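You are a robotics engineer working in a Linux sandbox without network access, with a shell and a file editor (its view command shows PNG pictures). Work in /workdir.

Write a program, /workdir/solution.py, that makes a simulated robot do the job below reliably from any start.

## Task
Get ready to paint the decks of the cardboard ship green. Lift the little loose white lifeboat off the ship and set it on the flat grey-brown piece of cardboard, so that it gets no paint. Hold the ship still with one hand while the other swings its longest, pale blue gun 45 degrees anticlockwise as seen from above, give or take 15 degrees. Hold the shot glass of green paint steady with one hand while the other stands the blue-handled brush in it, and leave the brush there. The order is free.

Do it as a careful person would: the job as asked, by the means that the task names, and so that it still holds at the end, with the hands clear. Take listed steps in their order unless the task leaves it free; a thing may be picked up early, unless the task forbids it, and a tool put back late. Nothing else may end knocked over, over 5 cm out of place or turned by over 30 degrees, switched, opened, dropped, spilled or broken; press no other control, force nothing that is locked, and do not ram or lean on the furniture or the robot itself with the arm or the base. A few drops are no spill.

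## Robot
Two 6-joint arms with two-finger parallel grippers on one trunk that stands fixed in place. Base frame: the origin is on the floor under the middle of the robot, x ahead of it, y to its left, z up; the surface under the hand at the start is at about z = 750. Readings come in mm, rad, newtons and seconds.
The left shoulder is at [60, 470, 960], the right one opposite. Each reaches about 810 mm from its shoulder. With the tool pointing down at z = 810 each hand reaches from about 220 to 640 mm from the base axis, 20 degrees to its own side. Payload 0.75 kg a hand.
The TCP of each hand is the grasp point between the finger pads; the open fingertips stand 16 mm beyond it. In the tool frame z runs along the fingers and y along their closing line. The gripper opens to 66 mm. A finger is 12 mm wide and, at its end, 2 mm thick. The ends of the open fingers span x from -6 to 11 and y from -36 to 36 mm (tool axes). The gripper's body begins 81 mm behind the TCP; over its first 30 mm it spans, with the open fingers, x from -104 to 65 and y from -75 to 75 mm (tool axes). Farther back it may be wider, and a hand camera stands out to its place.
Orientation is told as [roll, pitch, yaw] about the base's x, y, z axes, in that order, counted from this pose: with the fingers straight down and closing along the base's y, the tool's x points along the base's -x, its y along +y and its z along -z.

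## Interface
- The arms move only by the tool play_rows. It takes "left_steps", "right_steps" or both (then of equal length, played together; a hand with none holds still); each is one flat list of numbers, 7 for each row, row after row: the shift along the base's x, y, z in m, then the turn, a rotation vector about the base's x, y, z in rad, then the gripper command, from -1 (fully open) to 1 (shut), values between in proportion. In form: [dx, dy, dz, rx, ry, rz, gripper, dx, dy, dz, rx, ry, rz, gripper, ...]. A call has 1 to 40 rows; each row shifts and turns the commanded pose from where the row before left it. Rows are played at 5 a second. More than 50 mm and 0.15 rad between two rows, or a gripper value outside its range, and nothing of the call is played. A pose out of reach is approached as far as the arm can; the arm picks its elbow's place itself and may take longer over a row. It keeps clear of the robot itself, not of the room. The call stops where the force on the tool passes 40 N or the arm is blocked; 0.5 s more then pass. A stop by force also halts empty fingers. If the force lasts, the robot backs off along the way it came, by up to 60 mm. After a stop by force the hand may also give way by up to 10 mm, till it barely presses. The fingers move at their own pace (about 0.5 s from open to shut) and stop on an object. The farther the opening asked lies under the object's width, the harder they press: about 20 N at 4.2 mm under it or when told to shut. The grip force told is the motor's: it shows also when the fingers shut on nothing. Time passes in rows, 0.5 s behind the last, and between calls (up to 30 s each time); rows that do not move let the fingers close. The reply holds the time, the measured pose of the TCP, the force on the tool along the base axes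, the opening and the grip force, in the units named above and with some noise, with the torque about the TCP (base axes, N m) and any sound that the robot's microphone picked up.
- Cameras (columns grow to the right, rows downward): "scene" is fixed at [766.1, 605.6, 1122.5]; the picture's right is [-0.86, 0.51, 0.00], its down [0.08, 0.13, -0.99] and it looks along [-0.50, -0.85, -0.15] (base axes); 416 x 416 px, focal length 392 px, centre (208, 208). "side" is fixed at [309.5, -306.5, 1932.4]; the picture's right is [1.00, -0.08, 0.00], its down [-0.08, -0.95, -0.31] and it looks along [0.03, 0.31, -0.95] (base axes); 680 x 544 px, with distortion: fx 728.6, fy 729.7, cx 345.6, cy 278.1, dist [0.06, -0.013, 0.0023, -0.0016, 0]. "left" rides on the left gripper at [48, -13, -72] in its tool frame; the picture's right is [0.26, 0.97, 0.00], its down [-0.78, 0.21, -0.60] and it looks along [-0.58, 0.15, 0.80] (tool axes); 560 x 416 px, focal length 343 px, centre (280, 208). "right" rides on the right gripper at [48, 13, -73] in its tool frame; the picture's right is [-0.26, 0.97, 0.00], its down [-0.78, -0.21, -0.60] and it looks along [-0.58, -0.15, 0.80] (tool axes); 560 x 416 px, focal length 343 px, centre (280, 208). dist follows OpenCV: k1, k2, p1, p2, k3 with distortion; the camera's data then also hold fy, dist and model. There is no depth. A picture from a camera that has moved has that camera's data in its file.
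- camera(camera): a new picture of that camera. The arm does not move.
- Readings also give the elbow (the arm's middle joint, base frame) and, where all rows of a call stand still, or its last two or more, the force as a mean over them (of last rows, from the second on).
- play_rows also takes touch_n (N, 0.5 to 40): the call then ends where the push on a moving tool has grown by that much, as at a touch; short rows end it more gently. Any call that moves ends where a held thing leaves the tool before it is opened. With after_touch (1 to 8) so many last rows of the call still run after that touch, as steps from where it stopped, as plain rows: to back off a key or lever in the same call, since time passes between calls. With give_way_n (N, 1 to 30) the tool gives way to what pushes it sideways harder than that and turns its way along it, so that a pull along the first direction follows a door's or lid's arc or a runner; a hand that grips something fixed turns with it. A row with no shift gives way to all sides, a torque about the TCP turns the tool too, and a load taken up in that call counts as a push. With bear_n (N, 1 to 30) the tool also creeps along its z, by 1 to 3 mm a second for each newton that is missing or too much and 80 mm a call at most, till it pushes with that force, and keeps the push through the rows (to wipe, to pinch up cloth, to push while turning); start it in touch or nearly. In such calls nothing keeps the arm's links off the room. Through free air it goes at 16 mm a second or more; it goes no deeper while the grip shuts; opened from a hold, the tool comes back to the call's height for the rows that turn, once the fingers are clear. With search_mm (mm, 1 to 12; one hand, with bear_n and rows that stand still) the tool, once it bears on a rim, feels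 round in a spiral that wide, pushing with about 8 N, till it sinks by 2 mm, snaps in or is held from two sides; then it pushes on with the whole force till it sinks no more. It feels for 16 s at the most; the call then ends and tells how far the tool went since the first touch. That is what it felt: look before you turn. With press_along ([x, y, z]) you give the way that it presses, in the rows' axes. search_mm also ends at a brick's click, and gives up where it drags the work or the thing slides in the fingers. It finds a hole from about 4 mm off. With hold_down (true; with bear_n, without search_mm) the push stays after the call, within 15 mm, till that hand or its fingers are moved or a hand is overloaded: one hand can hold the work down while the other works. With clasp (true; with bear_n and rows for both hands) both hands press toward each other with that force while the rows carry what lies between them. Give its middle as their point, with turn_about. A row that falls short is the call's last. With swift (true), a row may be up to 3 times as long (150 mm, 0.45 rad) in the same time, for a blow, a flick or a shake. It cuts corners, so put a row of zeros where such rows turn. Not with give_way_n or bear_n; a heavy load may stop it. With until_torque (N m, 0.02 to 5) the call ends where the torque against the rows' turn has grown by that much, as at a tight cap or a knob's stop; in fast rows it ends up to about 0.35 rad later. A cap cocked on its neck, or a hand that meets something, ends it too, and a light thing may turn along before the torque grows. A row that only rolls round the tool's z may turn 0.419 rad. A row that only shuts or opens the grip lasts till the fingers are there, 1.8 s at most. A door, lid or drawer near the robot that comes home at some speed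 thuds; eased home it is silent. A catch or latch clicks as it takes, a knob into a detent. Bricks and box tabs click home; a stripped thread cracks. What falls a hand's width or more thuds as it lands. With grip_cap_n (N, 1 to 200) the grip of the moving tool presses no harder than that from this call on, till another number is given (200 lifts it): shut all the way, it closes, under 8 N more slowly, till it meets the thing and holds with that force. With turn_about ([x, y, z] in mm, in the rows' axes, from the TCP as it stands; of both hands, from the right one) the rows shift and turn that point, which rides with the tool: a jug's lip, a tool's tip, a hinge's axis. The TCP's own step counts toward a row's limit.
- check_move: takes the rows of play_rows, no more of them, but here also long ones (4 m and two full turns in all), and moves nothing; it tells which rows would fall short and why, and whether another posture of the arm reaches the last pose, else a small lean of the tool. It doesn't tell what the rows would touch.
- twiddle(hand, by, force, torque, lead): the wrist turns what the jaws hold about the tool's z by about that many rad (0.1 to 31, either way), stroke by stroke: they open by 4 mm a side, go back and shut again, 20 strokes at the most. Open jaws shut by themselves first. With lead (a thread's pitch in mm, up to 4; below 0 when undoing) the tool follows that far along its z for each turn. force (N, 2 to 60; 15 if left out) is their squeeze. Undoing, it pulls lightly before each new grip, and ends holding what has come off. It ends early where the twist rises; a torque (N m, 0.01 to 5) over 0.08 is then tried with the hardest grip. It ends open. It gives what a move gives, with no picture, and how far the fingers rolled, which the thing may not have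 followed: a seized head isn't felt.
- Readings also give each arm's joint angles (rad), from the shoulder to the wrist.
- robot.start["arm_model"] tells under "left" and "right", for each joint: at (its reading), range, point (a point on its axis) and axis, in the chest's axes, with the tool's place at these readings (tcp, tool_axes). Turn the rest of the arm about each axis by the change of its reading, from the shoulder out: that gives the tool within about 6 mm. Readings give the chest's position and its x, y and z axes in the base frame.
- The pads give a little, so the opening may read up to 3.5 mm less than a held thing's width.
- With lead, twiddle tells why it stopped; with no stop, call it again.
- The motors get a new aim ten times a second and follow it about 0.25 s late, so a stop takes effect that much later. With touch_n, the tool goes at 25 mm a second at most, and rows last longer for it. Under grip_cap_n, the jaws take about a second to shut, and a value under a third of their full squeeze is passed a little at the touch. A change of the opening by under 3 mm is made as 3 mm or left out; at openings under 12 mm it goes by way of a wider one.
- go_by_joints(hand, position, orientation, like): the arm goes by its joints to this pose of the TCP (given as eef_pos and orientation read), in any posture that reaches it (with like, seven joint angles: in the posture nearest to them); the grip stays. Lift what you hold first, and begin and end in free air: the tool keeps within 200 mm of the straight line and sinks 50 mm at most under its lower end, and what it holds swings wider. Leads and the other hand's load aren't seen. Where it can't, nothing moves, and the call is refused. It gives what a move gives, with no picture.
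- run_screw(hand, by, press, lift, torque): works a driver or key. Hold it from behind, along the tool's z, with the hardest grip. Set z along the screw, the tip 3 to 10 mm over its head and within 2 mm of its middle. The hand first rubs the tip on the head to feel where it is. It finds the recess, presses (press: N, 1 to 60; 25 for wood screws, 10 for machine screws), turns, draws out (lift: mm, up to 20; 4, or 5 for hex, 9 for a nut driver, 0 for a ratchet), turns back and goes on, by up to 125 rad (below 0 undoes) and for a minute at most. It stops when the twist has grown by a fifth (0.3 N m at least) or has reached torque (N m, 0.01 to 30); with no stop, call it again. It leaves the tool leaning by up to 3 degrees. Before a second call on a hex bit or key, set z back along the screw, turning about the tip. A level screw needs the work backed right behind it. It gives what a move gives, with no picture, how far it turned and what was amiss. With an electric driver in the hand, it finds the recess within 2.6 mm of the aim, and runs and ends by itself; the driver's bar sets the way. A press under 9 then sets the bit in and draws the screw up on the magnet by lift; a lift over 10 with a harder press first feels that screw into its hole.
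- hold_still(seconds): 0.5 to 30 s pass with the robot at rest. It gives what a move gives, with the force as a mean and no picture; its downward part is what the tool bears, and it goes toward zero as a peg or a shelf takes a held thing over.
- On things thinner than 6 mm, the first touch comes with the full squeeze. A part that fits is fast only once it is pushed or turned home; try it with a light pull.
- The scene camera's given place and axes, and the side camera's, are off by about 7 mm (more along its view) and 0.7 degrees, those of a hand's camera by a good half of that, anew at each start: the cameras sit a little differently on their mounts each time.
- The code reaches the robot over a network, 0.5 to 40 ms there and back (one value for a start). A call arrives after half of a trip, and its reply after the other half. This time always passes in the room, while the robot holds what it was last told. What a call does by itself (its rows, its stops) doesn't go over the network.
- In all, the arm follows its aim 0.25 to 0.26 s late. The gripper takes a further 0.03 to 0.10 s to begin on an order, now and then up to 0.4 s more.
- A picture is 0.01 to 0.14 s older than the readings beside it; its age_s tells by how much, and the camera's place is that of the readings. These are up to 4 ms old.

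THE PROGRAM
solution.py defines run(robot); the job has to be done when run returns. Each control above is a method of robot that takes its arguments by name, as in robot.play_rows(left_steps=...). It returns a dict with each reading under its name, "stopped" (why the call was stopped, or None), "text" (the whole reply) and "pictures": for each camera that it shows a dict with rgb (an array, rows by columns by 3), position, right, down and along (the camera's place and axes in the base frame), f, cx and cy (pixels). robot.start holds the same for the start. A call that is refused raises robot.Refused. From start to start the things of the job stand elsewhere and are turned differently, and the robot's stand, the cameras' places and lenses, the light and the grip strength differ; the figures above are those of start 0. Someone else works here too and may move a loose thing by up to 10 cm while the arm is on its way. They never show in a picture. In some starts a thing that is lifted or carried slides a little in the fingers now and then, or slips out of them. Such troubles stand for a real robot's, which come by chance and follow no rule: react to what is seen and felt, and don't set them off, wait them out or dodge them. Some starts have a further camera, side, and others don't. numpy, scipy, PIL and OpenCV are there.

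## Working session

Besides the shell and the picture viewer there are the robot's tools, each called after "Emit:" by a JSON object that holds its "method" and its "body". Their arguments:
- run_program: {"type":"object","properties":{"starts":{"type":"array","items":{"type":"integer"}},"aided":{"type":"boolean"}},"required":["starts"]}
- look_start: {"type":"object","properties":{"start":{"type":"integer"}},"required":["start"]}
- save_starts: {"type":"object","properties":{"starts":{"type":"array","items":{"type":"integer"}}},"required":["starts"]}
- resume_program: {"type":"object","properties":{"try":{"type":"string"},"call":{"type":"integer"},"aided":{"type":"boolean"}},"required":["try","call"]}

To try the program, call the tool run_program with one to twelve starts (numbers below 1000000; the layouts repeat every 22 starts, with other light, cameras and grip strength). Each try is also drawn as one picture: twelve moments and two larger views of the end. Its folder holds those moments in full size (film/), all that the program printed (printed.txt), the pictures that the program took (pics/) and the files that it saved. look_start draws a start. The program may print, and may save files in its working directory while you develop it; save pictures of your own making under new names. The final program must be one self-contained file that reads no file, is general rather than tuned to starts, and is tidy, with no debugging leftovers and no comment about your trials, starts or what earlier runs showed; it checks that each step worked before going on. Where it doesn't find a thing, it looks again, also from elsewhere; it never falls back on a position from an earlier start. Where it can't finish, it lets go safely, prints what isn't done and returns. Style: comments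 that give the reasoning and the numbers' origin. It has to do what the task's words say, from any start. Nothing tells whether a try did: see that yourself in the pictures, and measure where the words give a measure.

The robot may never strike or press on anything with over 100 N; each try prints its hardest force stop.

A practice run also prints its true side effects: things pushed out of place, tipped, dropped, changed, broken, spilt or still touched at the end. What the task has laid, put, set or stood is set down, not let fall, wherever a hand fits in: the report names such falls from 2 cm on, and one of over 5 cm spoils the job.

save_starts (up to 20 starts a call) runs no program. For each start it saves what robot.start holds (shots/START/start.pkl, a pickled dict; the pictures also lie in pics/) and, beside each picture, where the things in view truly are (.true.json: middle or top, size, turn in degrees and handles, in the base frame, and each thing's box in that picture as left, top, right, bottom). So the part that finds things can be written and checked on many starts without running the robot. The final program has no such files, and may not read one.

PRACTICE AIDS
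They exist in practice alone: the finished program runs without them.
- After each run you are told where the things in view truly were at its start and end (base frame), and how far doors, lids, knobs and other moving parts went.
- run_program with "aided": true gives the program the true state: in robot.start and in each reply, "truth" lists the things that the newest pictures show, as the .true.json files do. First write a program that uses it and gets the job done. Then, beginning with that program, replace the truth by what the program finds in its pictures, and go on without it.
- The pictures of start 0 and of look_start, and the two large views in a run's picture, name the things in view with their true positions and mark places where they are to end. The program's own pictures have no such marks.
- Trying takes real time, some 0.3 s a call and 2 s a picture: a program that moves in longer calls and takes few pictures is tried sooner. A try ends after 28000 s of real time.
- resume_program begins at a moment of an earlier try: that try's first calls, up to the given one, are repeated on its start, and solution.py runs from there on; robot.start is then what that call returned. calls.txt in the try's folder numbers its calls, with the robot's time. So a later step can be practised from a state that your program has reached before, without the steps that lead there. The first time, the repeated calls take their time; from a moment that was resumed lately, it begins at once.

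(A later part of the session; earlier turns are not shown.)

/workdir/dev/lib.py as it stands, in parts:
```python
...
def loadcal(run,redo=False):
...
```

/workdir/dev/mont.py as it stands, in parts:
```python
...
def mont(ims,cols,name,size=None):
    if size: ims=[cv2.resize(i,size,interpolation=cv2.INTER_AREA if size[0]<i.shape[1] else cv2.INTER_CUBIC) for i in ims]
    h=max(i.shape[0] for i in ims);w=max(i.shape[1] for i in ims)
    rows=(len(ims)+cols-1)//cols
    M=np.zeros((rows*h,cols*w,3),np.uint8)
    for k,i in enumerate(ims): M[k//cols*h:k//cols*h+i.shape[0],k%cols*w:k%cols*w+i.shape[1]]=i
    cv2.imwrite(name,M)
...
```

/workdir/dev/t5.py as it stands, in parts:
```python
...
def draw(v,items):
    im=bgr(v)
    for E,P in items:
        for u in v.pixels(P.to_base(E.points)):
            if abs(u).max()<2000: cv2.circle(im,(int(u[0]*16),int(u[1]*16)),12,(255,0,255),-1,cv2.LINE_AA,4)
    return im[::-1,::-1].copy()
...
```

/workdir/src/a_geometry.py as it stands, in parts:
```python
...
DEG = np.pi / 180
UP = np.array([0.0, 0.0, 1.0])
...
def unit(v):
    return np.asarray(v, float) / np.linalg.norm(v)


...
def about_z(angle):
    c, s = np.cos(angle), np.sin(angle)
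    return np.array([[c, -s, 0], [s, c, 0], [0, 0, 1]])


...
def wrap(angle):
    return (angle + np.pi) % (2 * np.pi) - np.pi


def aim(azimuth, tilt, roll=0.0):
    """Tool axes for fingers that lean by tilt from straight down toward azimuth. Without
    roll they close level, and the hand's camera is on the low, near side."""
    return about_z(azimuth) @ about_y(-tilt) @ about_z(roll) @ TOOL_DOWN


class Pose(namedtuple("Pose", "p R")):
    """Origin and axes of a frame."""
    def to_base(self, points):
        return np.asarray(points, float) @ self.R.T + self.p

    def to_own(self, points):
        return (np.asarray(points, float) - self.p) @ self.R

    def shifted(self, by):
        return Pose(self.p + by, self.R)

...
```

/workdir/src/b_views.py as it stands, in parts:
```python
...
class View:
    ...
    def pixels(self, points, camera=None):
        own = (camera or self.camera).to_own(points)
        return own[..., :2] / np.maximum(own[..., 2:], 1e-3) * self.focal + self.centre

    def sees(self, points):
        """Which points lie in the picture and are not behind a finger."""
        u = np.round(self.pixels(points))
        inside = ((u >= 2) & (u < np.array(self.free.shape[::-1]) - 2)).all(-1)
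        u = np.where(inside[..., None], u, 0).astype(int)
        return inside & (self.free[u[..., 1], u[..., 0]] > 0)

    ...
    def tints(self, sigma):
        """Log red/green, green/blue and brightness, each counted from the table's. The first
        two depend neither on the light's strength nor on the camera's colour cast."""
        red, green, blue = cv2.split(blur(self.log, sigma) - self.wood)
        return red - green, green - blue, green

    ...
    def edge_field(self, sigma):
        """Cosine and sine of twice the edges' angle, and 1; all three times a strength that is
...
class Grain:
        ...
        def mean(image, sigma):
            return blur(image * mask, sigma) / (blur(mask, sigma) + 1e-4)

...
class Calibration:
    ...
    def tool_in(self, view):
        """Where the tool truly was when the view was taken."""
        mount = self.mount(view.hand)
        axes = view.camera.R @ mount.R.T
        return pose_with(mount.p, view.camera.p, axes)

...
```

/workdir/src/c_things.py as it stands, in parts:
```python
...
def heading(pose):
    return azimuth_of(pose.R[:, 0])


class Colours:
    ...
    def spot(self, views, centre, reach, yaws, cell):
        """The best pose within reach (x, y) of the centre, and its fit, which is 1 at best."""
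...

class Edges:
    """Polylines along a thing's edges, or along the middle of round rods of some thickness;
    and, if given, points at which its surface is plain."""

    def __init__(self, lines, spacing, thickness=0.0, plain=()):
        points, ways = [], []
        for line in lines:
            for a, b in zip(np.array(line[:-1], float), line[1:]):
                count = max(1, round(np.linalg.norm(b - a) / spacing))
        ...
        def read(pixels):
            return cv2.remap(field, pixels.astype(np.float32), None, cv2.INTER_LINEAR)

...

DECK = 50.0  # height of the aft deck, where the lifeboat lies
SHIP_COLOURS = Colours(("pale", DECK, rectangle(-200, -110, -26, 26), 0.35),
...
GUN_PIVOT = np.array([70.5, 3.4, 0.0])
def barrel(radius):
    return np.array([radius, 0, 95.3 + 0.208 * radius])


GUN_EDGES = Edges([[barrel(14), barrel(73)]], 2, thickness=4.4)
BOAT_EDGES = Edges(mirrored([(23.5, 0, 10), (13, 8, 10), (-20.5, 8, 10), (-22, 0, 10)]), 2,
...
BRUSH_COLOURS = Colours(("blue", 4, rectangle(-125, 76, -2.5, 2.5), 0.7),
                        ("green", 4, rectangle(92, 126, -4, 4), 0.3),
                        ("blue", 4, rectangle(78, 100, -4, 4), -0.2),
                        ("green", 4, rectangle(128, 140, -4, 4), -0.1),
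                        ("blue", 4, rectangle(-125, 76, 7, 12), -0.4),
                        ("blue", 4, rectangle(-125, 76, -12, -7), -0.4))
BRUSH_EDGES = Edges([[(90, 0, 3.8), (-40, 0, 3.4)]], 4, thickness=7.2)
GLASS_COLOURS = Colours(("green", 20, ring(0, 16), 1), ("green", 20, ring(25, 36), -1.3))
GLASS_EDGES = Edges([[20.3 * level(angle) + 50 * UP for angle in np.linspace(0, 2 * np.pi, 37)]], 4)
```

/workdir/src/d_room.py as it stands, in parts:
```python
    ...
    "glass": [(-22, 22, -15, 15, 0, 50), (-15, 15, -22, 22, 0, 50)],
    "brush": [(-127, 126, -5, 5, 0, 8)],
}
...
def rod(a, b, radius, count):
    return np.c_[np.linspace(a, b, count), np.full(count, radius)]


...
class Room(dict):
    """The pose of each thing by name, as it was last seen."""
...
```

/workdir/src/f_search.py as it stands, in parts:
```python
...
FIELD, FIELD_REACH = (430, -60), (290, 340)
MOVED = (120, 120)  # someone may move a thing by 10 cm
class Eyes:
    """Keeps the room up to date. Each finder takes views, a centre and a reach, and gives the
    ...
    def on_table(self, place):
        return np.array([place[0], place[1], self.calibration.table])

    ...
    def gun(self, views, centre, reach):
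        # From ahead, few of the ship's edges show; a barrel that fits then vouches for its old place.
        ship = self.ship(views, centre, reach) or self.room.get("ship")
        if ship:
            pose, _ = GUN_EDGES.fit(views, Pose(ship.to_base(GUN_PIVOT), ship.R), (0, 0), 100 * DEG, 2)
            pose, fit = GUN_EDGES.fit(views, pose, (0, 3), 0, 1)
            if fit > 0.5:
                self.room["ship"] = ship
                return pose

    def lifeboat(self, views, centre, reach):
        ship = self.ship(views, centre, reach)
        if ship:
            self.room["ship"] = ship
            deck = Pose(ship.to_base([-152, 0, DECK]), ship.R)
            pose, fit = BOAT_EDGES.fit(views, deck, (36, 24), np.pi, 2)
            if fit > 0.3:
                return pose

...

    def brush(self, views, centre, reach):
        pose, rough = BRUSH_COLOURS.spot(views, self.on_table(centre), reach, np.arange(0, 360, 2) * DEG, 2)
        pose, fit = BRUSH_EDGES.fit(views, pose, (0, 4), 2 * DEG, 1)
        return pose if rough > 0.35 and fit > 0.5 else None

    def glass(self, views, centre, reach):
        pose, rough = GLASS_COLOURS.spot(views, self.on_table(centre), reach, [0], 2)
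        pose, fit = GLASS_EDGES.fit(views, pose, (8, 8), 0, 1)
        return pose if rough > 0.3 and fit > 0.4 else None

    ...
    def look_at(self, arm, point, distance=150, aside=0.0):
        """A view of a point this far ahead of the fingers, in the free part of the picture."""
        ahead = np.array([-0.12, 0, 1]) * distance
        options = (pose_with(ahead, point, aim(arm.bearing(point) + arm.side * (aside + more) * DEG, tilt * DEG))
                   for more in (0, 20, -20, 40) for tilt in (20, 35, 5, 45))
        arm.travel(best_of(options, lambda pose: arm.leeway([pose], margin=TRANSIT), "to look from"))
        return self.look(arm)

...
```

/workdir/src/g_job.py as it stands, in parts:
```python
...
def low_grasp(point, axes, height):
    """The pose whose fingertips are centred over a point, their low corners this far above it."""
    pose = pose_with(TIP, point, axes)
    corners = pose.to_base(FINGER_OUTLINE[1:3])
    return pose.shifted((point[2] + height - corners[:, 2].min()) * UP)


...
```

View /workdir/view/a.png

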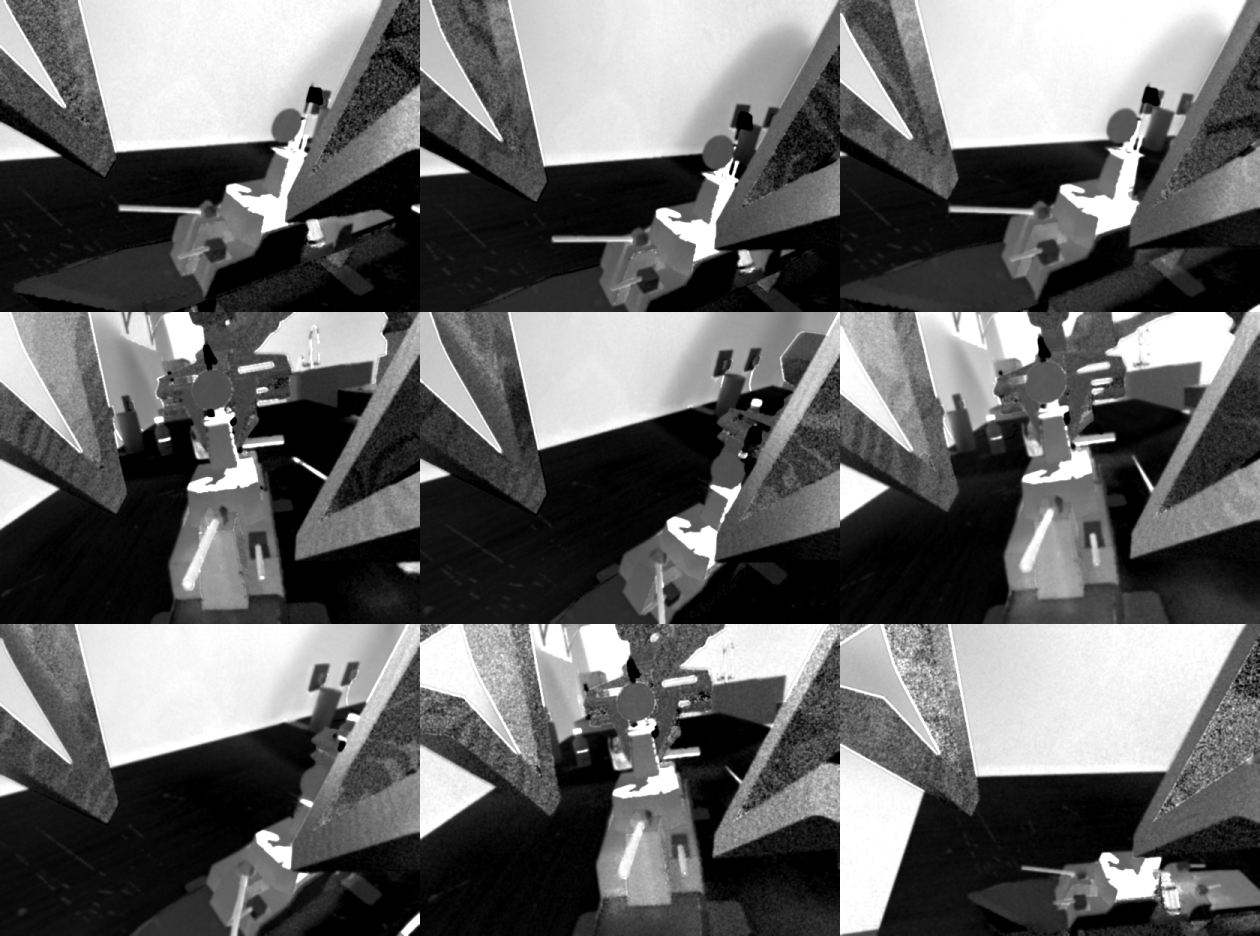

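```bash
cd /workdir && python - <<'E'
p='src/c_things.py'; s=open(p).read()
old=s[s.index('class Edges:'):s.index('DECK = 50.0')]
new='''class Lines:
    """Points along lines of a thing, to be laid over pictures. A subclass says what shows there."""

    def __init__(self, lines, spacing):
        points, ways, owners = [], [], []
        for owner, line in enumerate(lines):
            for a, b in zip(np.array(line[:-1], float), line[1:]):
                count = max(1, round(np.linalg.norm(b - a) / spacing))
                points += [a + (b - a) * (k + 0.5) / count for k in range(count)]
                ways += [unit(b - a)] * count
                owners += [owner] * count
        self.points, self.ways, self.owners = np.array(points), np.array(ways), np.array(owners)
        self.radius = np.sqrt((self.points[:, :2] ** 2).sum(1).mean())

    def laid(self, view, origins, axes):
        """For each of the origins: the points' pixels, the lines' angles there, and pixels per mm."""
        points = origins + self.points @ axes.T
        u = view.pixels(points)
        way = view.pixels(points + self.ways @ axes.T) - u
        depth = np.maximum(view.camera.to_own(points)[..., 2], 1)
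        return u, np.arctan2(way[..., 1], way[..., 0]), view.focal / depth

    def fits(self, views, pose, shifts, turns, step):
        """For each turn and shift from the pose, how much of the lines the views show (0 to 1)."""
        total, count = np.zeros((len(turns), len(shifts))), 0
        for view in views:
            points = pose.to_base(self.points)
            seen = points[view.sees(points)]
            if len(seen) < 0.1 * len(points):
                continue
            count += max(len(seen), 0.5 * len(points))
            field = self.field(view, step, view.focal / np.linalg.norm(seen - view.camera.p, axis=1).mean())
            for k, angle in enumerate(turns):
                total[k] += self.shown(view, field, pose.p + shifts[:, None], pose.R @ about_z(angle))
        return total / max(count, 1)

    def fit(self, views, pose, reach=(0, 0), swing=0.0, step=0.3):
        """The best pose within reach (along its own x and y) and swing (about its own z) of the
        given one, on ever finer grids; and its fit."""
        reach, free = np.array(reach, float), np.array([*reach, swing]) > 0
        while True:
            x, y, turns = (size * np.arange(-np.ceil(limit / size), np.ceil(limit / size) + 1) for
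                           limit, size in zip([*reach, swing], [step, step, step / self.radius]))
            shifts = np.array(list(itertools.product(x, y, [0]))) @ pose.R.T
            fits = self.fits(views, pose, shifts, turns, step)
            k, j = np.unravel_index(fits.argmax(), fits.shape)
            if fits.max() > 0:
                pose = Pose(pose.p + shifts[j], pose.R @ about_z(turns[k]))
            if step < 0.4:
                return pose, fits.max()
            reach, swing, step = step * free[:2], step / self.radius * free[2], step / 2


def lookup(field, pixels):
    return cv2.remap(field, pixels.astype(np.float32), None, cv2.INTER_LINEAR)


class Edges(Lines):
    """Polylines along a thing's edges and, if given, points at which its surface is plain."""

    def __init__(self, lines, spacing, plain=()):
        super().__init__(lines, spacing)
        self.plain = np.array(plain)

    def field(self, view, step, scale):
        return view.edge_field(max(0.5, 0.4 * step * scale))

    def shown(self, view, field, origins, axes):
        u, angle, _ = self.laid(view, origins, axes)
        found = lookup(field, u)
        total = (found[..., 0] * np.cos(2 * angle) + found[..., 1] * np.sin(2 * angle)).sum(1)
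        if len(self.plain):
            total -= len(self.points) * lookup(field, view.pixels(origins + self.plain @ axes.T))[..., 2].mean(1)
        return total


class Rods(Lines):
    """Rods that are lower in a tint than what lies on either side, whatever that is: (from, to,
    width, which tint, typical contrast, weight). A negative weight marks where such a rod has ended."""

    def __init__(self, *rods):
        super().__init__([rod[:2] for rod in rods], 2)
        self.width, self.tint, self.contrast, self.weight = np.array([rod[2:] for rod in rods])[self.owners].T

    def field(self, view, step, scale):
        return np.dstack(view.tints(max(0.6, scale * max(0.4 * step, 0.15 * self.width.min())))[:2])

    def shown(self, view, field, origins, axes):
        u, angle, scale = self.laid(view, origins, axes)
        aside = (self.width * scale)[..., None] * np.dstack([-np.sin(angle), np.cos(angle)])
        found = np.array([lookup(field, u + share * aside) for share in (-0.8, -0.15, 0.15, 0.8)])
        found = np.where(self.tint, found[..., 1], found[..., 0])
        depth = np.minimum(found[0], found[3]) - (found[1] + found[2]) / 2
        return np.tanh(np.maximum(depth, 0) / self.contrast) @ self.weight


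'''
s=s.replace(old,new)
s=s.replace("GUN_EDGES = Edges([[barrel(14), barrel(73)]], 2, thickness=4.4)","RED_GREEN, GREEN_BLUE = 0, 1\nBARREL = Rods((barrel(14), barrel(73), 4.4, RED_GREEN, 0.12, 1))")
s=s.replace("BRUSH_EDGES = Edges([[(90, 0, 3.8), (-40, 0, 3.4)]], 4, thickness=7.2)",'''# Along the brush: blue handle from -127 to 76, steel ferrule, green bristles from 92 to 126.
# The rods lie on the x axis, so that they also serve for the brush in the air.
BRUSH_AXIS, BRUSH_TIP = 3.6, np.array([126.0, 0, 0])
BRISTLE_ROD = ((94, 0, 0), (124, 0, 0), 9, RED_GREEN, 0.7, 1)
BRISTLES = Rods(BRISTLE_ROD)
BRUSH_RODS = Rods(((-40, 0, 0), (76, 0, 0), 7.2, GREEN_BLUE, 0.9, 1), ((76, 0, 0), (88, 0, 0), 7.2, GREEN_BLUE, 0.9, -1),
                  BRISTLE_ROD, ((126, 0, 0), (136, 0, 0), 9, RED_GREEN, 0.7, -1))''')
open(p,'w').write(s)
p='src/f_search.py'; s=open(p).read()
s=s.replace("GUN_EDGES","BARREL").replace("if fit > 0.5:\n                self.room","if fit > 0.3:\n                self.room")
old=s[s.index('    def brush(self'):s.index('    def glass(self')]
new='''    def brush(self, views, centre, reach):
        pose, _ = BRUSH_COLOURS.spot(views, self.on_table(centre), reach, np.arange(0, 360, 2) * DEG, 2)
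        pose, fit = BRUSH_RODS.fit(views, pose.shifted(BRUSH_AXIS * UP), (6, 4), 2 * DEG, 1)
        # Unless the bristles are seen, the handle alone may be taken the wrong way round.
        if fit > 0.35 and BRISTLES.fit(views, pose)[1] > 0.3:
            return pose

'''
s=s.replace(old,new).replace("[-0.12, 0, 1]","[-0.35, 0, 1]")
open(p,'w').write(s)
p='src/d_room.py'; s=open(p).read()
s=s.replace('"brush": [(-127, 126, -5, 5, 0, 8)]','"brush": [(-127, 126, -5, 5, -4, 4)]')
open(p,'w').write(s)
E
cd dev; cat > t17.py <<'E'
from t5 import *
def gun(v,sh):
    G,f=BARREL.fit([v],Pose(sh.to_base(GUN_PIVOT),sh.R),(0,0),100*DEG,2); G2,f2=BARREL.fit([v],G,(0,3),0,1)
    t=np.arange(-100,100,1.); a=wrap(heading(G)-heading(sh))/DEG; fs=BARREL.fits([v],Pose(sh.to_base(GUN_PIVOT),sh.R),np.zeros((1,3)),t*DEG,1)[:,0]
    return '%.1f %.2f dy%.1f oth%.2f'%(a,f,G.to_own(G2.p)[1],fs[abs(t-a)>8].max())
for r in ['012_start0','012_start1','013_start0','013_start4']:
    cal,V,D=loadcal(r); L=D['log']; E=Eyes([],cal,Room())
    sh=Pose(*L[12]['room']['ship']); S=V[:12]
    G,f=BARREL.fit(S,Pose(sh.to_base(GUN_PIVOT),sh.R),(0,0),100*DEG,2); print(r,'survey gun %.1f %.2f'%(wrap(heading(G)-heading(sh))/DEG,f))
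    print('  ',*[f'{k}: '+gun(v,sh) for k,v in enumerate(V) if v.hand=='left' and 16<k<24],sep=' | ')
    P,f0=BRUSH_COLOURS.spot(S,E.on_table(FIELD),FIELD_REACH,np.arange(0,360,2)*DEG,2); B,f=BRUSH_RODS.fit(S,P.shifted(3.6*UP),(6,4),2*DEG,1); print('  brush',P.p,B.p,f,BRISTLES.fit(S,B)[1])
    for k,v in enumerate(V):
        if v.hand=='right' and 20<k<26 and r[:3]=='013':
            P,f0=BRUSH_COLOURS.spot([v],E.on_table(B.p),MOVED,np.arange(0,360,2)*DEG,2); Q,f=BRUSH_RODS.fit([v],P.shifted(3.6*UP),(6,4),2*DEG,1); print('  ',k,B.to_own(Q.p),'%.1f %.2f %.2f'%(wrap(heading(Q)-heading(B))/DEG,f,BRISTLES.fit([v],Q)[1]))
# in hand
brush=Q; k=25
tool=cal.tool_in(V[31]); 
grasp=low_grasp(brush.to_base([10,0,-3.6]),aim(heading(brush),25*DEG),0.8)
along = unit(grasp.R.T @ brush.R[:, 0] * [1, 0, 1]); held = Pose(grasp.to_own(brush.p) * [1, 0, 1], np.c_[along, np.cross([0, 1, 0], along), [0, 1, 0]])
ims=[]
for a,b in ((31,32),):
    tool=cal.tool_in(V[a]); P=Pose(tool.to_base(held.p),tool.R@held.R)
    for vs in ([V[a]],[V[b]],[V[a],V[b]]):
        Q,f=BRUSH_RODS.fit(vs,P,(16,4),10*DEG,1.5); print(P.to_own(Q.p),P.to_own(Q.to_base(BRUSH_TIP))-BRUSH_TIP,f)
    ims+=[draw(V[a],[(BRUSH_RODS,P)]),draw(V[b],[(BRUSH_RODS,P)]),draw(V[a],[(BRUSH_RODS,Q)]),draw(V[b],[(BRUSH_RODS,Q)])]
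mont(ims,2,'/workdir/view/a.png')
E
python t17.py
```

```text
012_start0 survey gun -2.1 0.88
   | 17: -4.0 0.83 dy-0.2 oth0.11 | 18: -3.7 0.85 dy-0.3 oth0.13 | 21: -4.6 0.67 dy-0.5 oth0.14 | 22: -4.3 0.82 dy-0.3 oth0.14 | 23: -4.3 0.84 dy-0.3 oth0.13
  brush [ 454.   -112.    750.59] [ 455.4  -110.64  754.19] 0.6624527691588201 0.7729434707053028
012_start1 survey gun 0.6 0.93
   | 18: 0.9 0.85 dy0.0 oth0.09 | 19: 0.0 0.92 dy0.3 oth0.09 | 22: -1.2 0.79 dy-0.2 oth0.11 | 23: -0.6 0.87 dy0.0 oth0.12
  brush [ 422.   -182.    750.19] [ 422.5  -182.03  753.79] 0.7102623859371819 0.8450017770776278
013_start0 survey gun -1.2 0.90
   | 20: -1.8 0.87 dy-0.2 oth0.11 | 21: 39.9 0.82 dy0.0 oth0.07
  brush [ 454.   -110.    750.78] [ 455.3  -109.63  754.38] 0.6607919405285051 0.7752490734082862
   22 [1.78 0.45 0.  ] -0.2 0.75 1.38
   23 [ 6.72 -0.12  0.  ] 0.2 0.61 0.70
013_start4 survey gun 0.3 0.87
   | 19: -1.2 0.79 dy-0.2 oth0.10 | 20: 46.3 0.66 dy-0.2 oth0.06
  brush [ 382.   -126.    750.44] [ 382.1  -128.01  754.04] 0.693818752534097 0.8788834874722758
   21 [-25.4   -0.42   0.  ] 179.8 0.82 0.00
   22 [-104.3    0.     0. ] 179.4 0.31 0.00
   23 [-16.69  -0.54   0.  ] 0.6 0.79 0.00
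   24 [ 3.51 -0.06  0.  ] -0.2 0.66 0.62
   25 [ 7.47 -0.07  0.  ] 0.0 0.66 0.53
[ 3.  -4.5  0. ] [ 2.95 -7.97  0.  ] 0.6663328615340818
[-3.73 -5.27 -0.  ] [-3.76 -2.49 -0.  ] 0.26628301440882574
[-6.41 -3.73  0.  ] [-6.53 -9.28  0.  ] 0.4618309297528068
```

View /workdir/view/a.png

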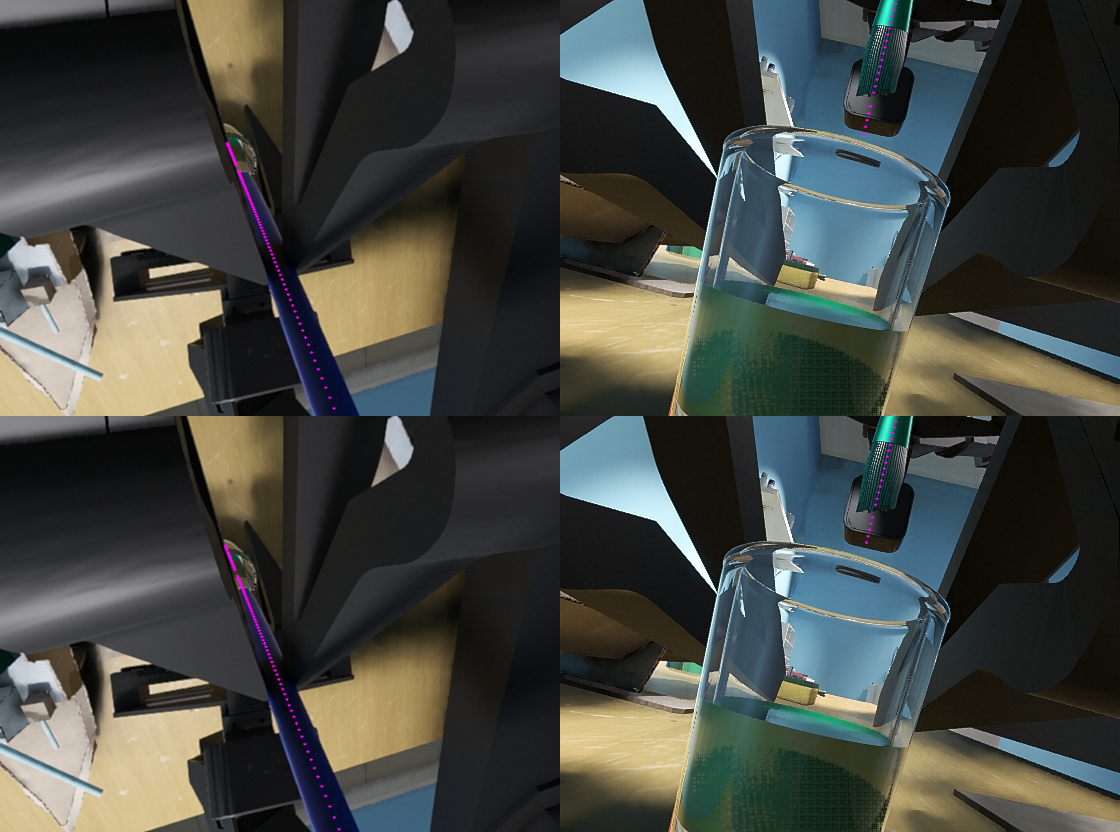

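```bash
cd /workdir && python - <<'E'
p='src/c_things.py'; s=open(p).read()
old=s[s.index('    def laid(self'):s.index('    def fits(self')]
new='''    def laid(self, view, origins, axes, radii=0.0):
        """For each of the origins: the points' pixels, the lines' angles there, and pixels per mm.
        Of a rod with some radius, the camera sees the near side."""
        points, ways = origins + self.points @ axes.T, self.ways @ axes.T
        near = np.cross(np.cross(ways, view.camera.p - points[0]), ways)
        points = points + near * (radii / np.linalg.norm(near, axis=1))[:, None]
        u = view.pixels(points)
        way = view.pixels(points + ways) - u
        depth = np.maximum(view.camera.to_own(points)[..., 2], 1)
        return u, np.arctan2(way[..., 1], way[..., 0]), view.focal / depth

'''
s=s.replace(old,new).replace("u, angle, scale = self.laid(view, origins, axes)","u, angle, scale = self.laid(view, origins, axes, np.where(self.tint, self.width / 2, 1.5))")
s=s.replace("near = np.cross(np.cross(ways, view.camera.p - points[0]), ways)","near = np.cross(np.cross(ways, view.camera.p - points.mean(0)), ways)")
open(p,'w').write(s)
E
cd dev; python t17.py | tail -12; cat > t18.py <<'E'
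from t5 import *
cal,V,D=loadcal('013_start4'); L=D['log']
G0=Pose(*L[12]['room']['glass']); ims=[]
for k in (32,33,35,36,38):
    v=V[k]; G,f=GLASS_EDGES.fit([v],G0,(20,20),0,1); print(k,G.p,f,cal.tool_in(v).to_own(G.p+34*UP)); ims.append(draw(v,[(GLASS_EDGES,G)]))
mont(ims[::2],3,'/workdir/view/a.png')
E
python t18.py
```

```text
   23 [ 2.97 -0.37  0.  ] 0.4 0.63 0.72
013_start4 survey gun 0.3 0.87
   | 19: -1.5 0.78 dy0.0 oth0.10 | 20: 46.3 0.67 dy-0.5 oth0.08
  brush [ 382.   -126.    750.44] [ 382.01 -127.52  754.04] 0.6985137662737777 0.8795847084512098
   21 [-13.24  -0.24   0.  ] -179.8 0.79 0.00
   22 [-104.3    0.     0. ] 179.6 0.27 0.00
   23 [-17.19  -0.56   0.  ] 0.6 0.81 0.00
   24 [-0.74 -0.08  0.  ] -0.2 0.67 0.63
   25 [ 3.97 -0.08  0.  ] 0.0 0.68 0.56
[-3.39 -5.24 -0.  ] [-3.42 -8.02 -0.  ] 0.6324339367916194
[-3.75 -1.48 -0.  ] [-3.82 -5.65  0.  ] 0.2664035995034639
[-5.26 -4.86  0.  ] [-5.29 -7.63  0.  ] 0.45394323577888007
32 [385.    64.   750.91] 0.840517016570312 [ 10.56   1.46 -13.13]
33 [385.    63.25 750.91] 0.8093974413167373 [ 10.31   1.41 -12.63]
35 [385.25  64.   750.91] 0.8613349265571385 [ 10.67   1.37 -13.4 ]
36 [385.5   64.25 750.91] 0.8569007095686594 [ 10.84   1.58 -13.73]
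38 [383.75  71.   750.91] 0.670221197184691 [15.48 -1.15 51.29]
```

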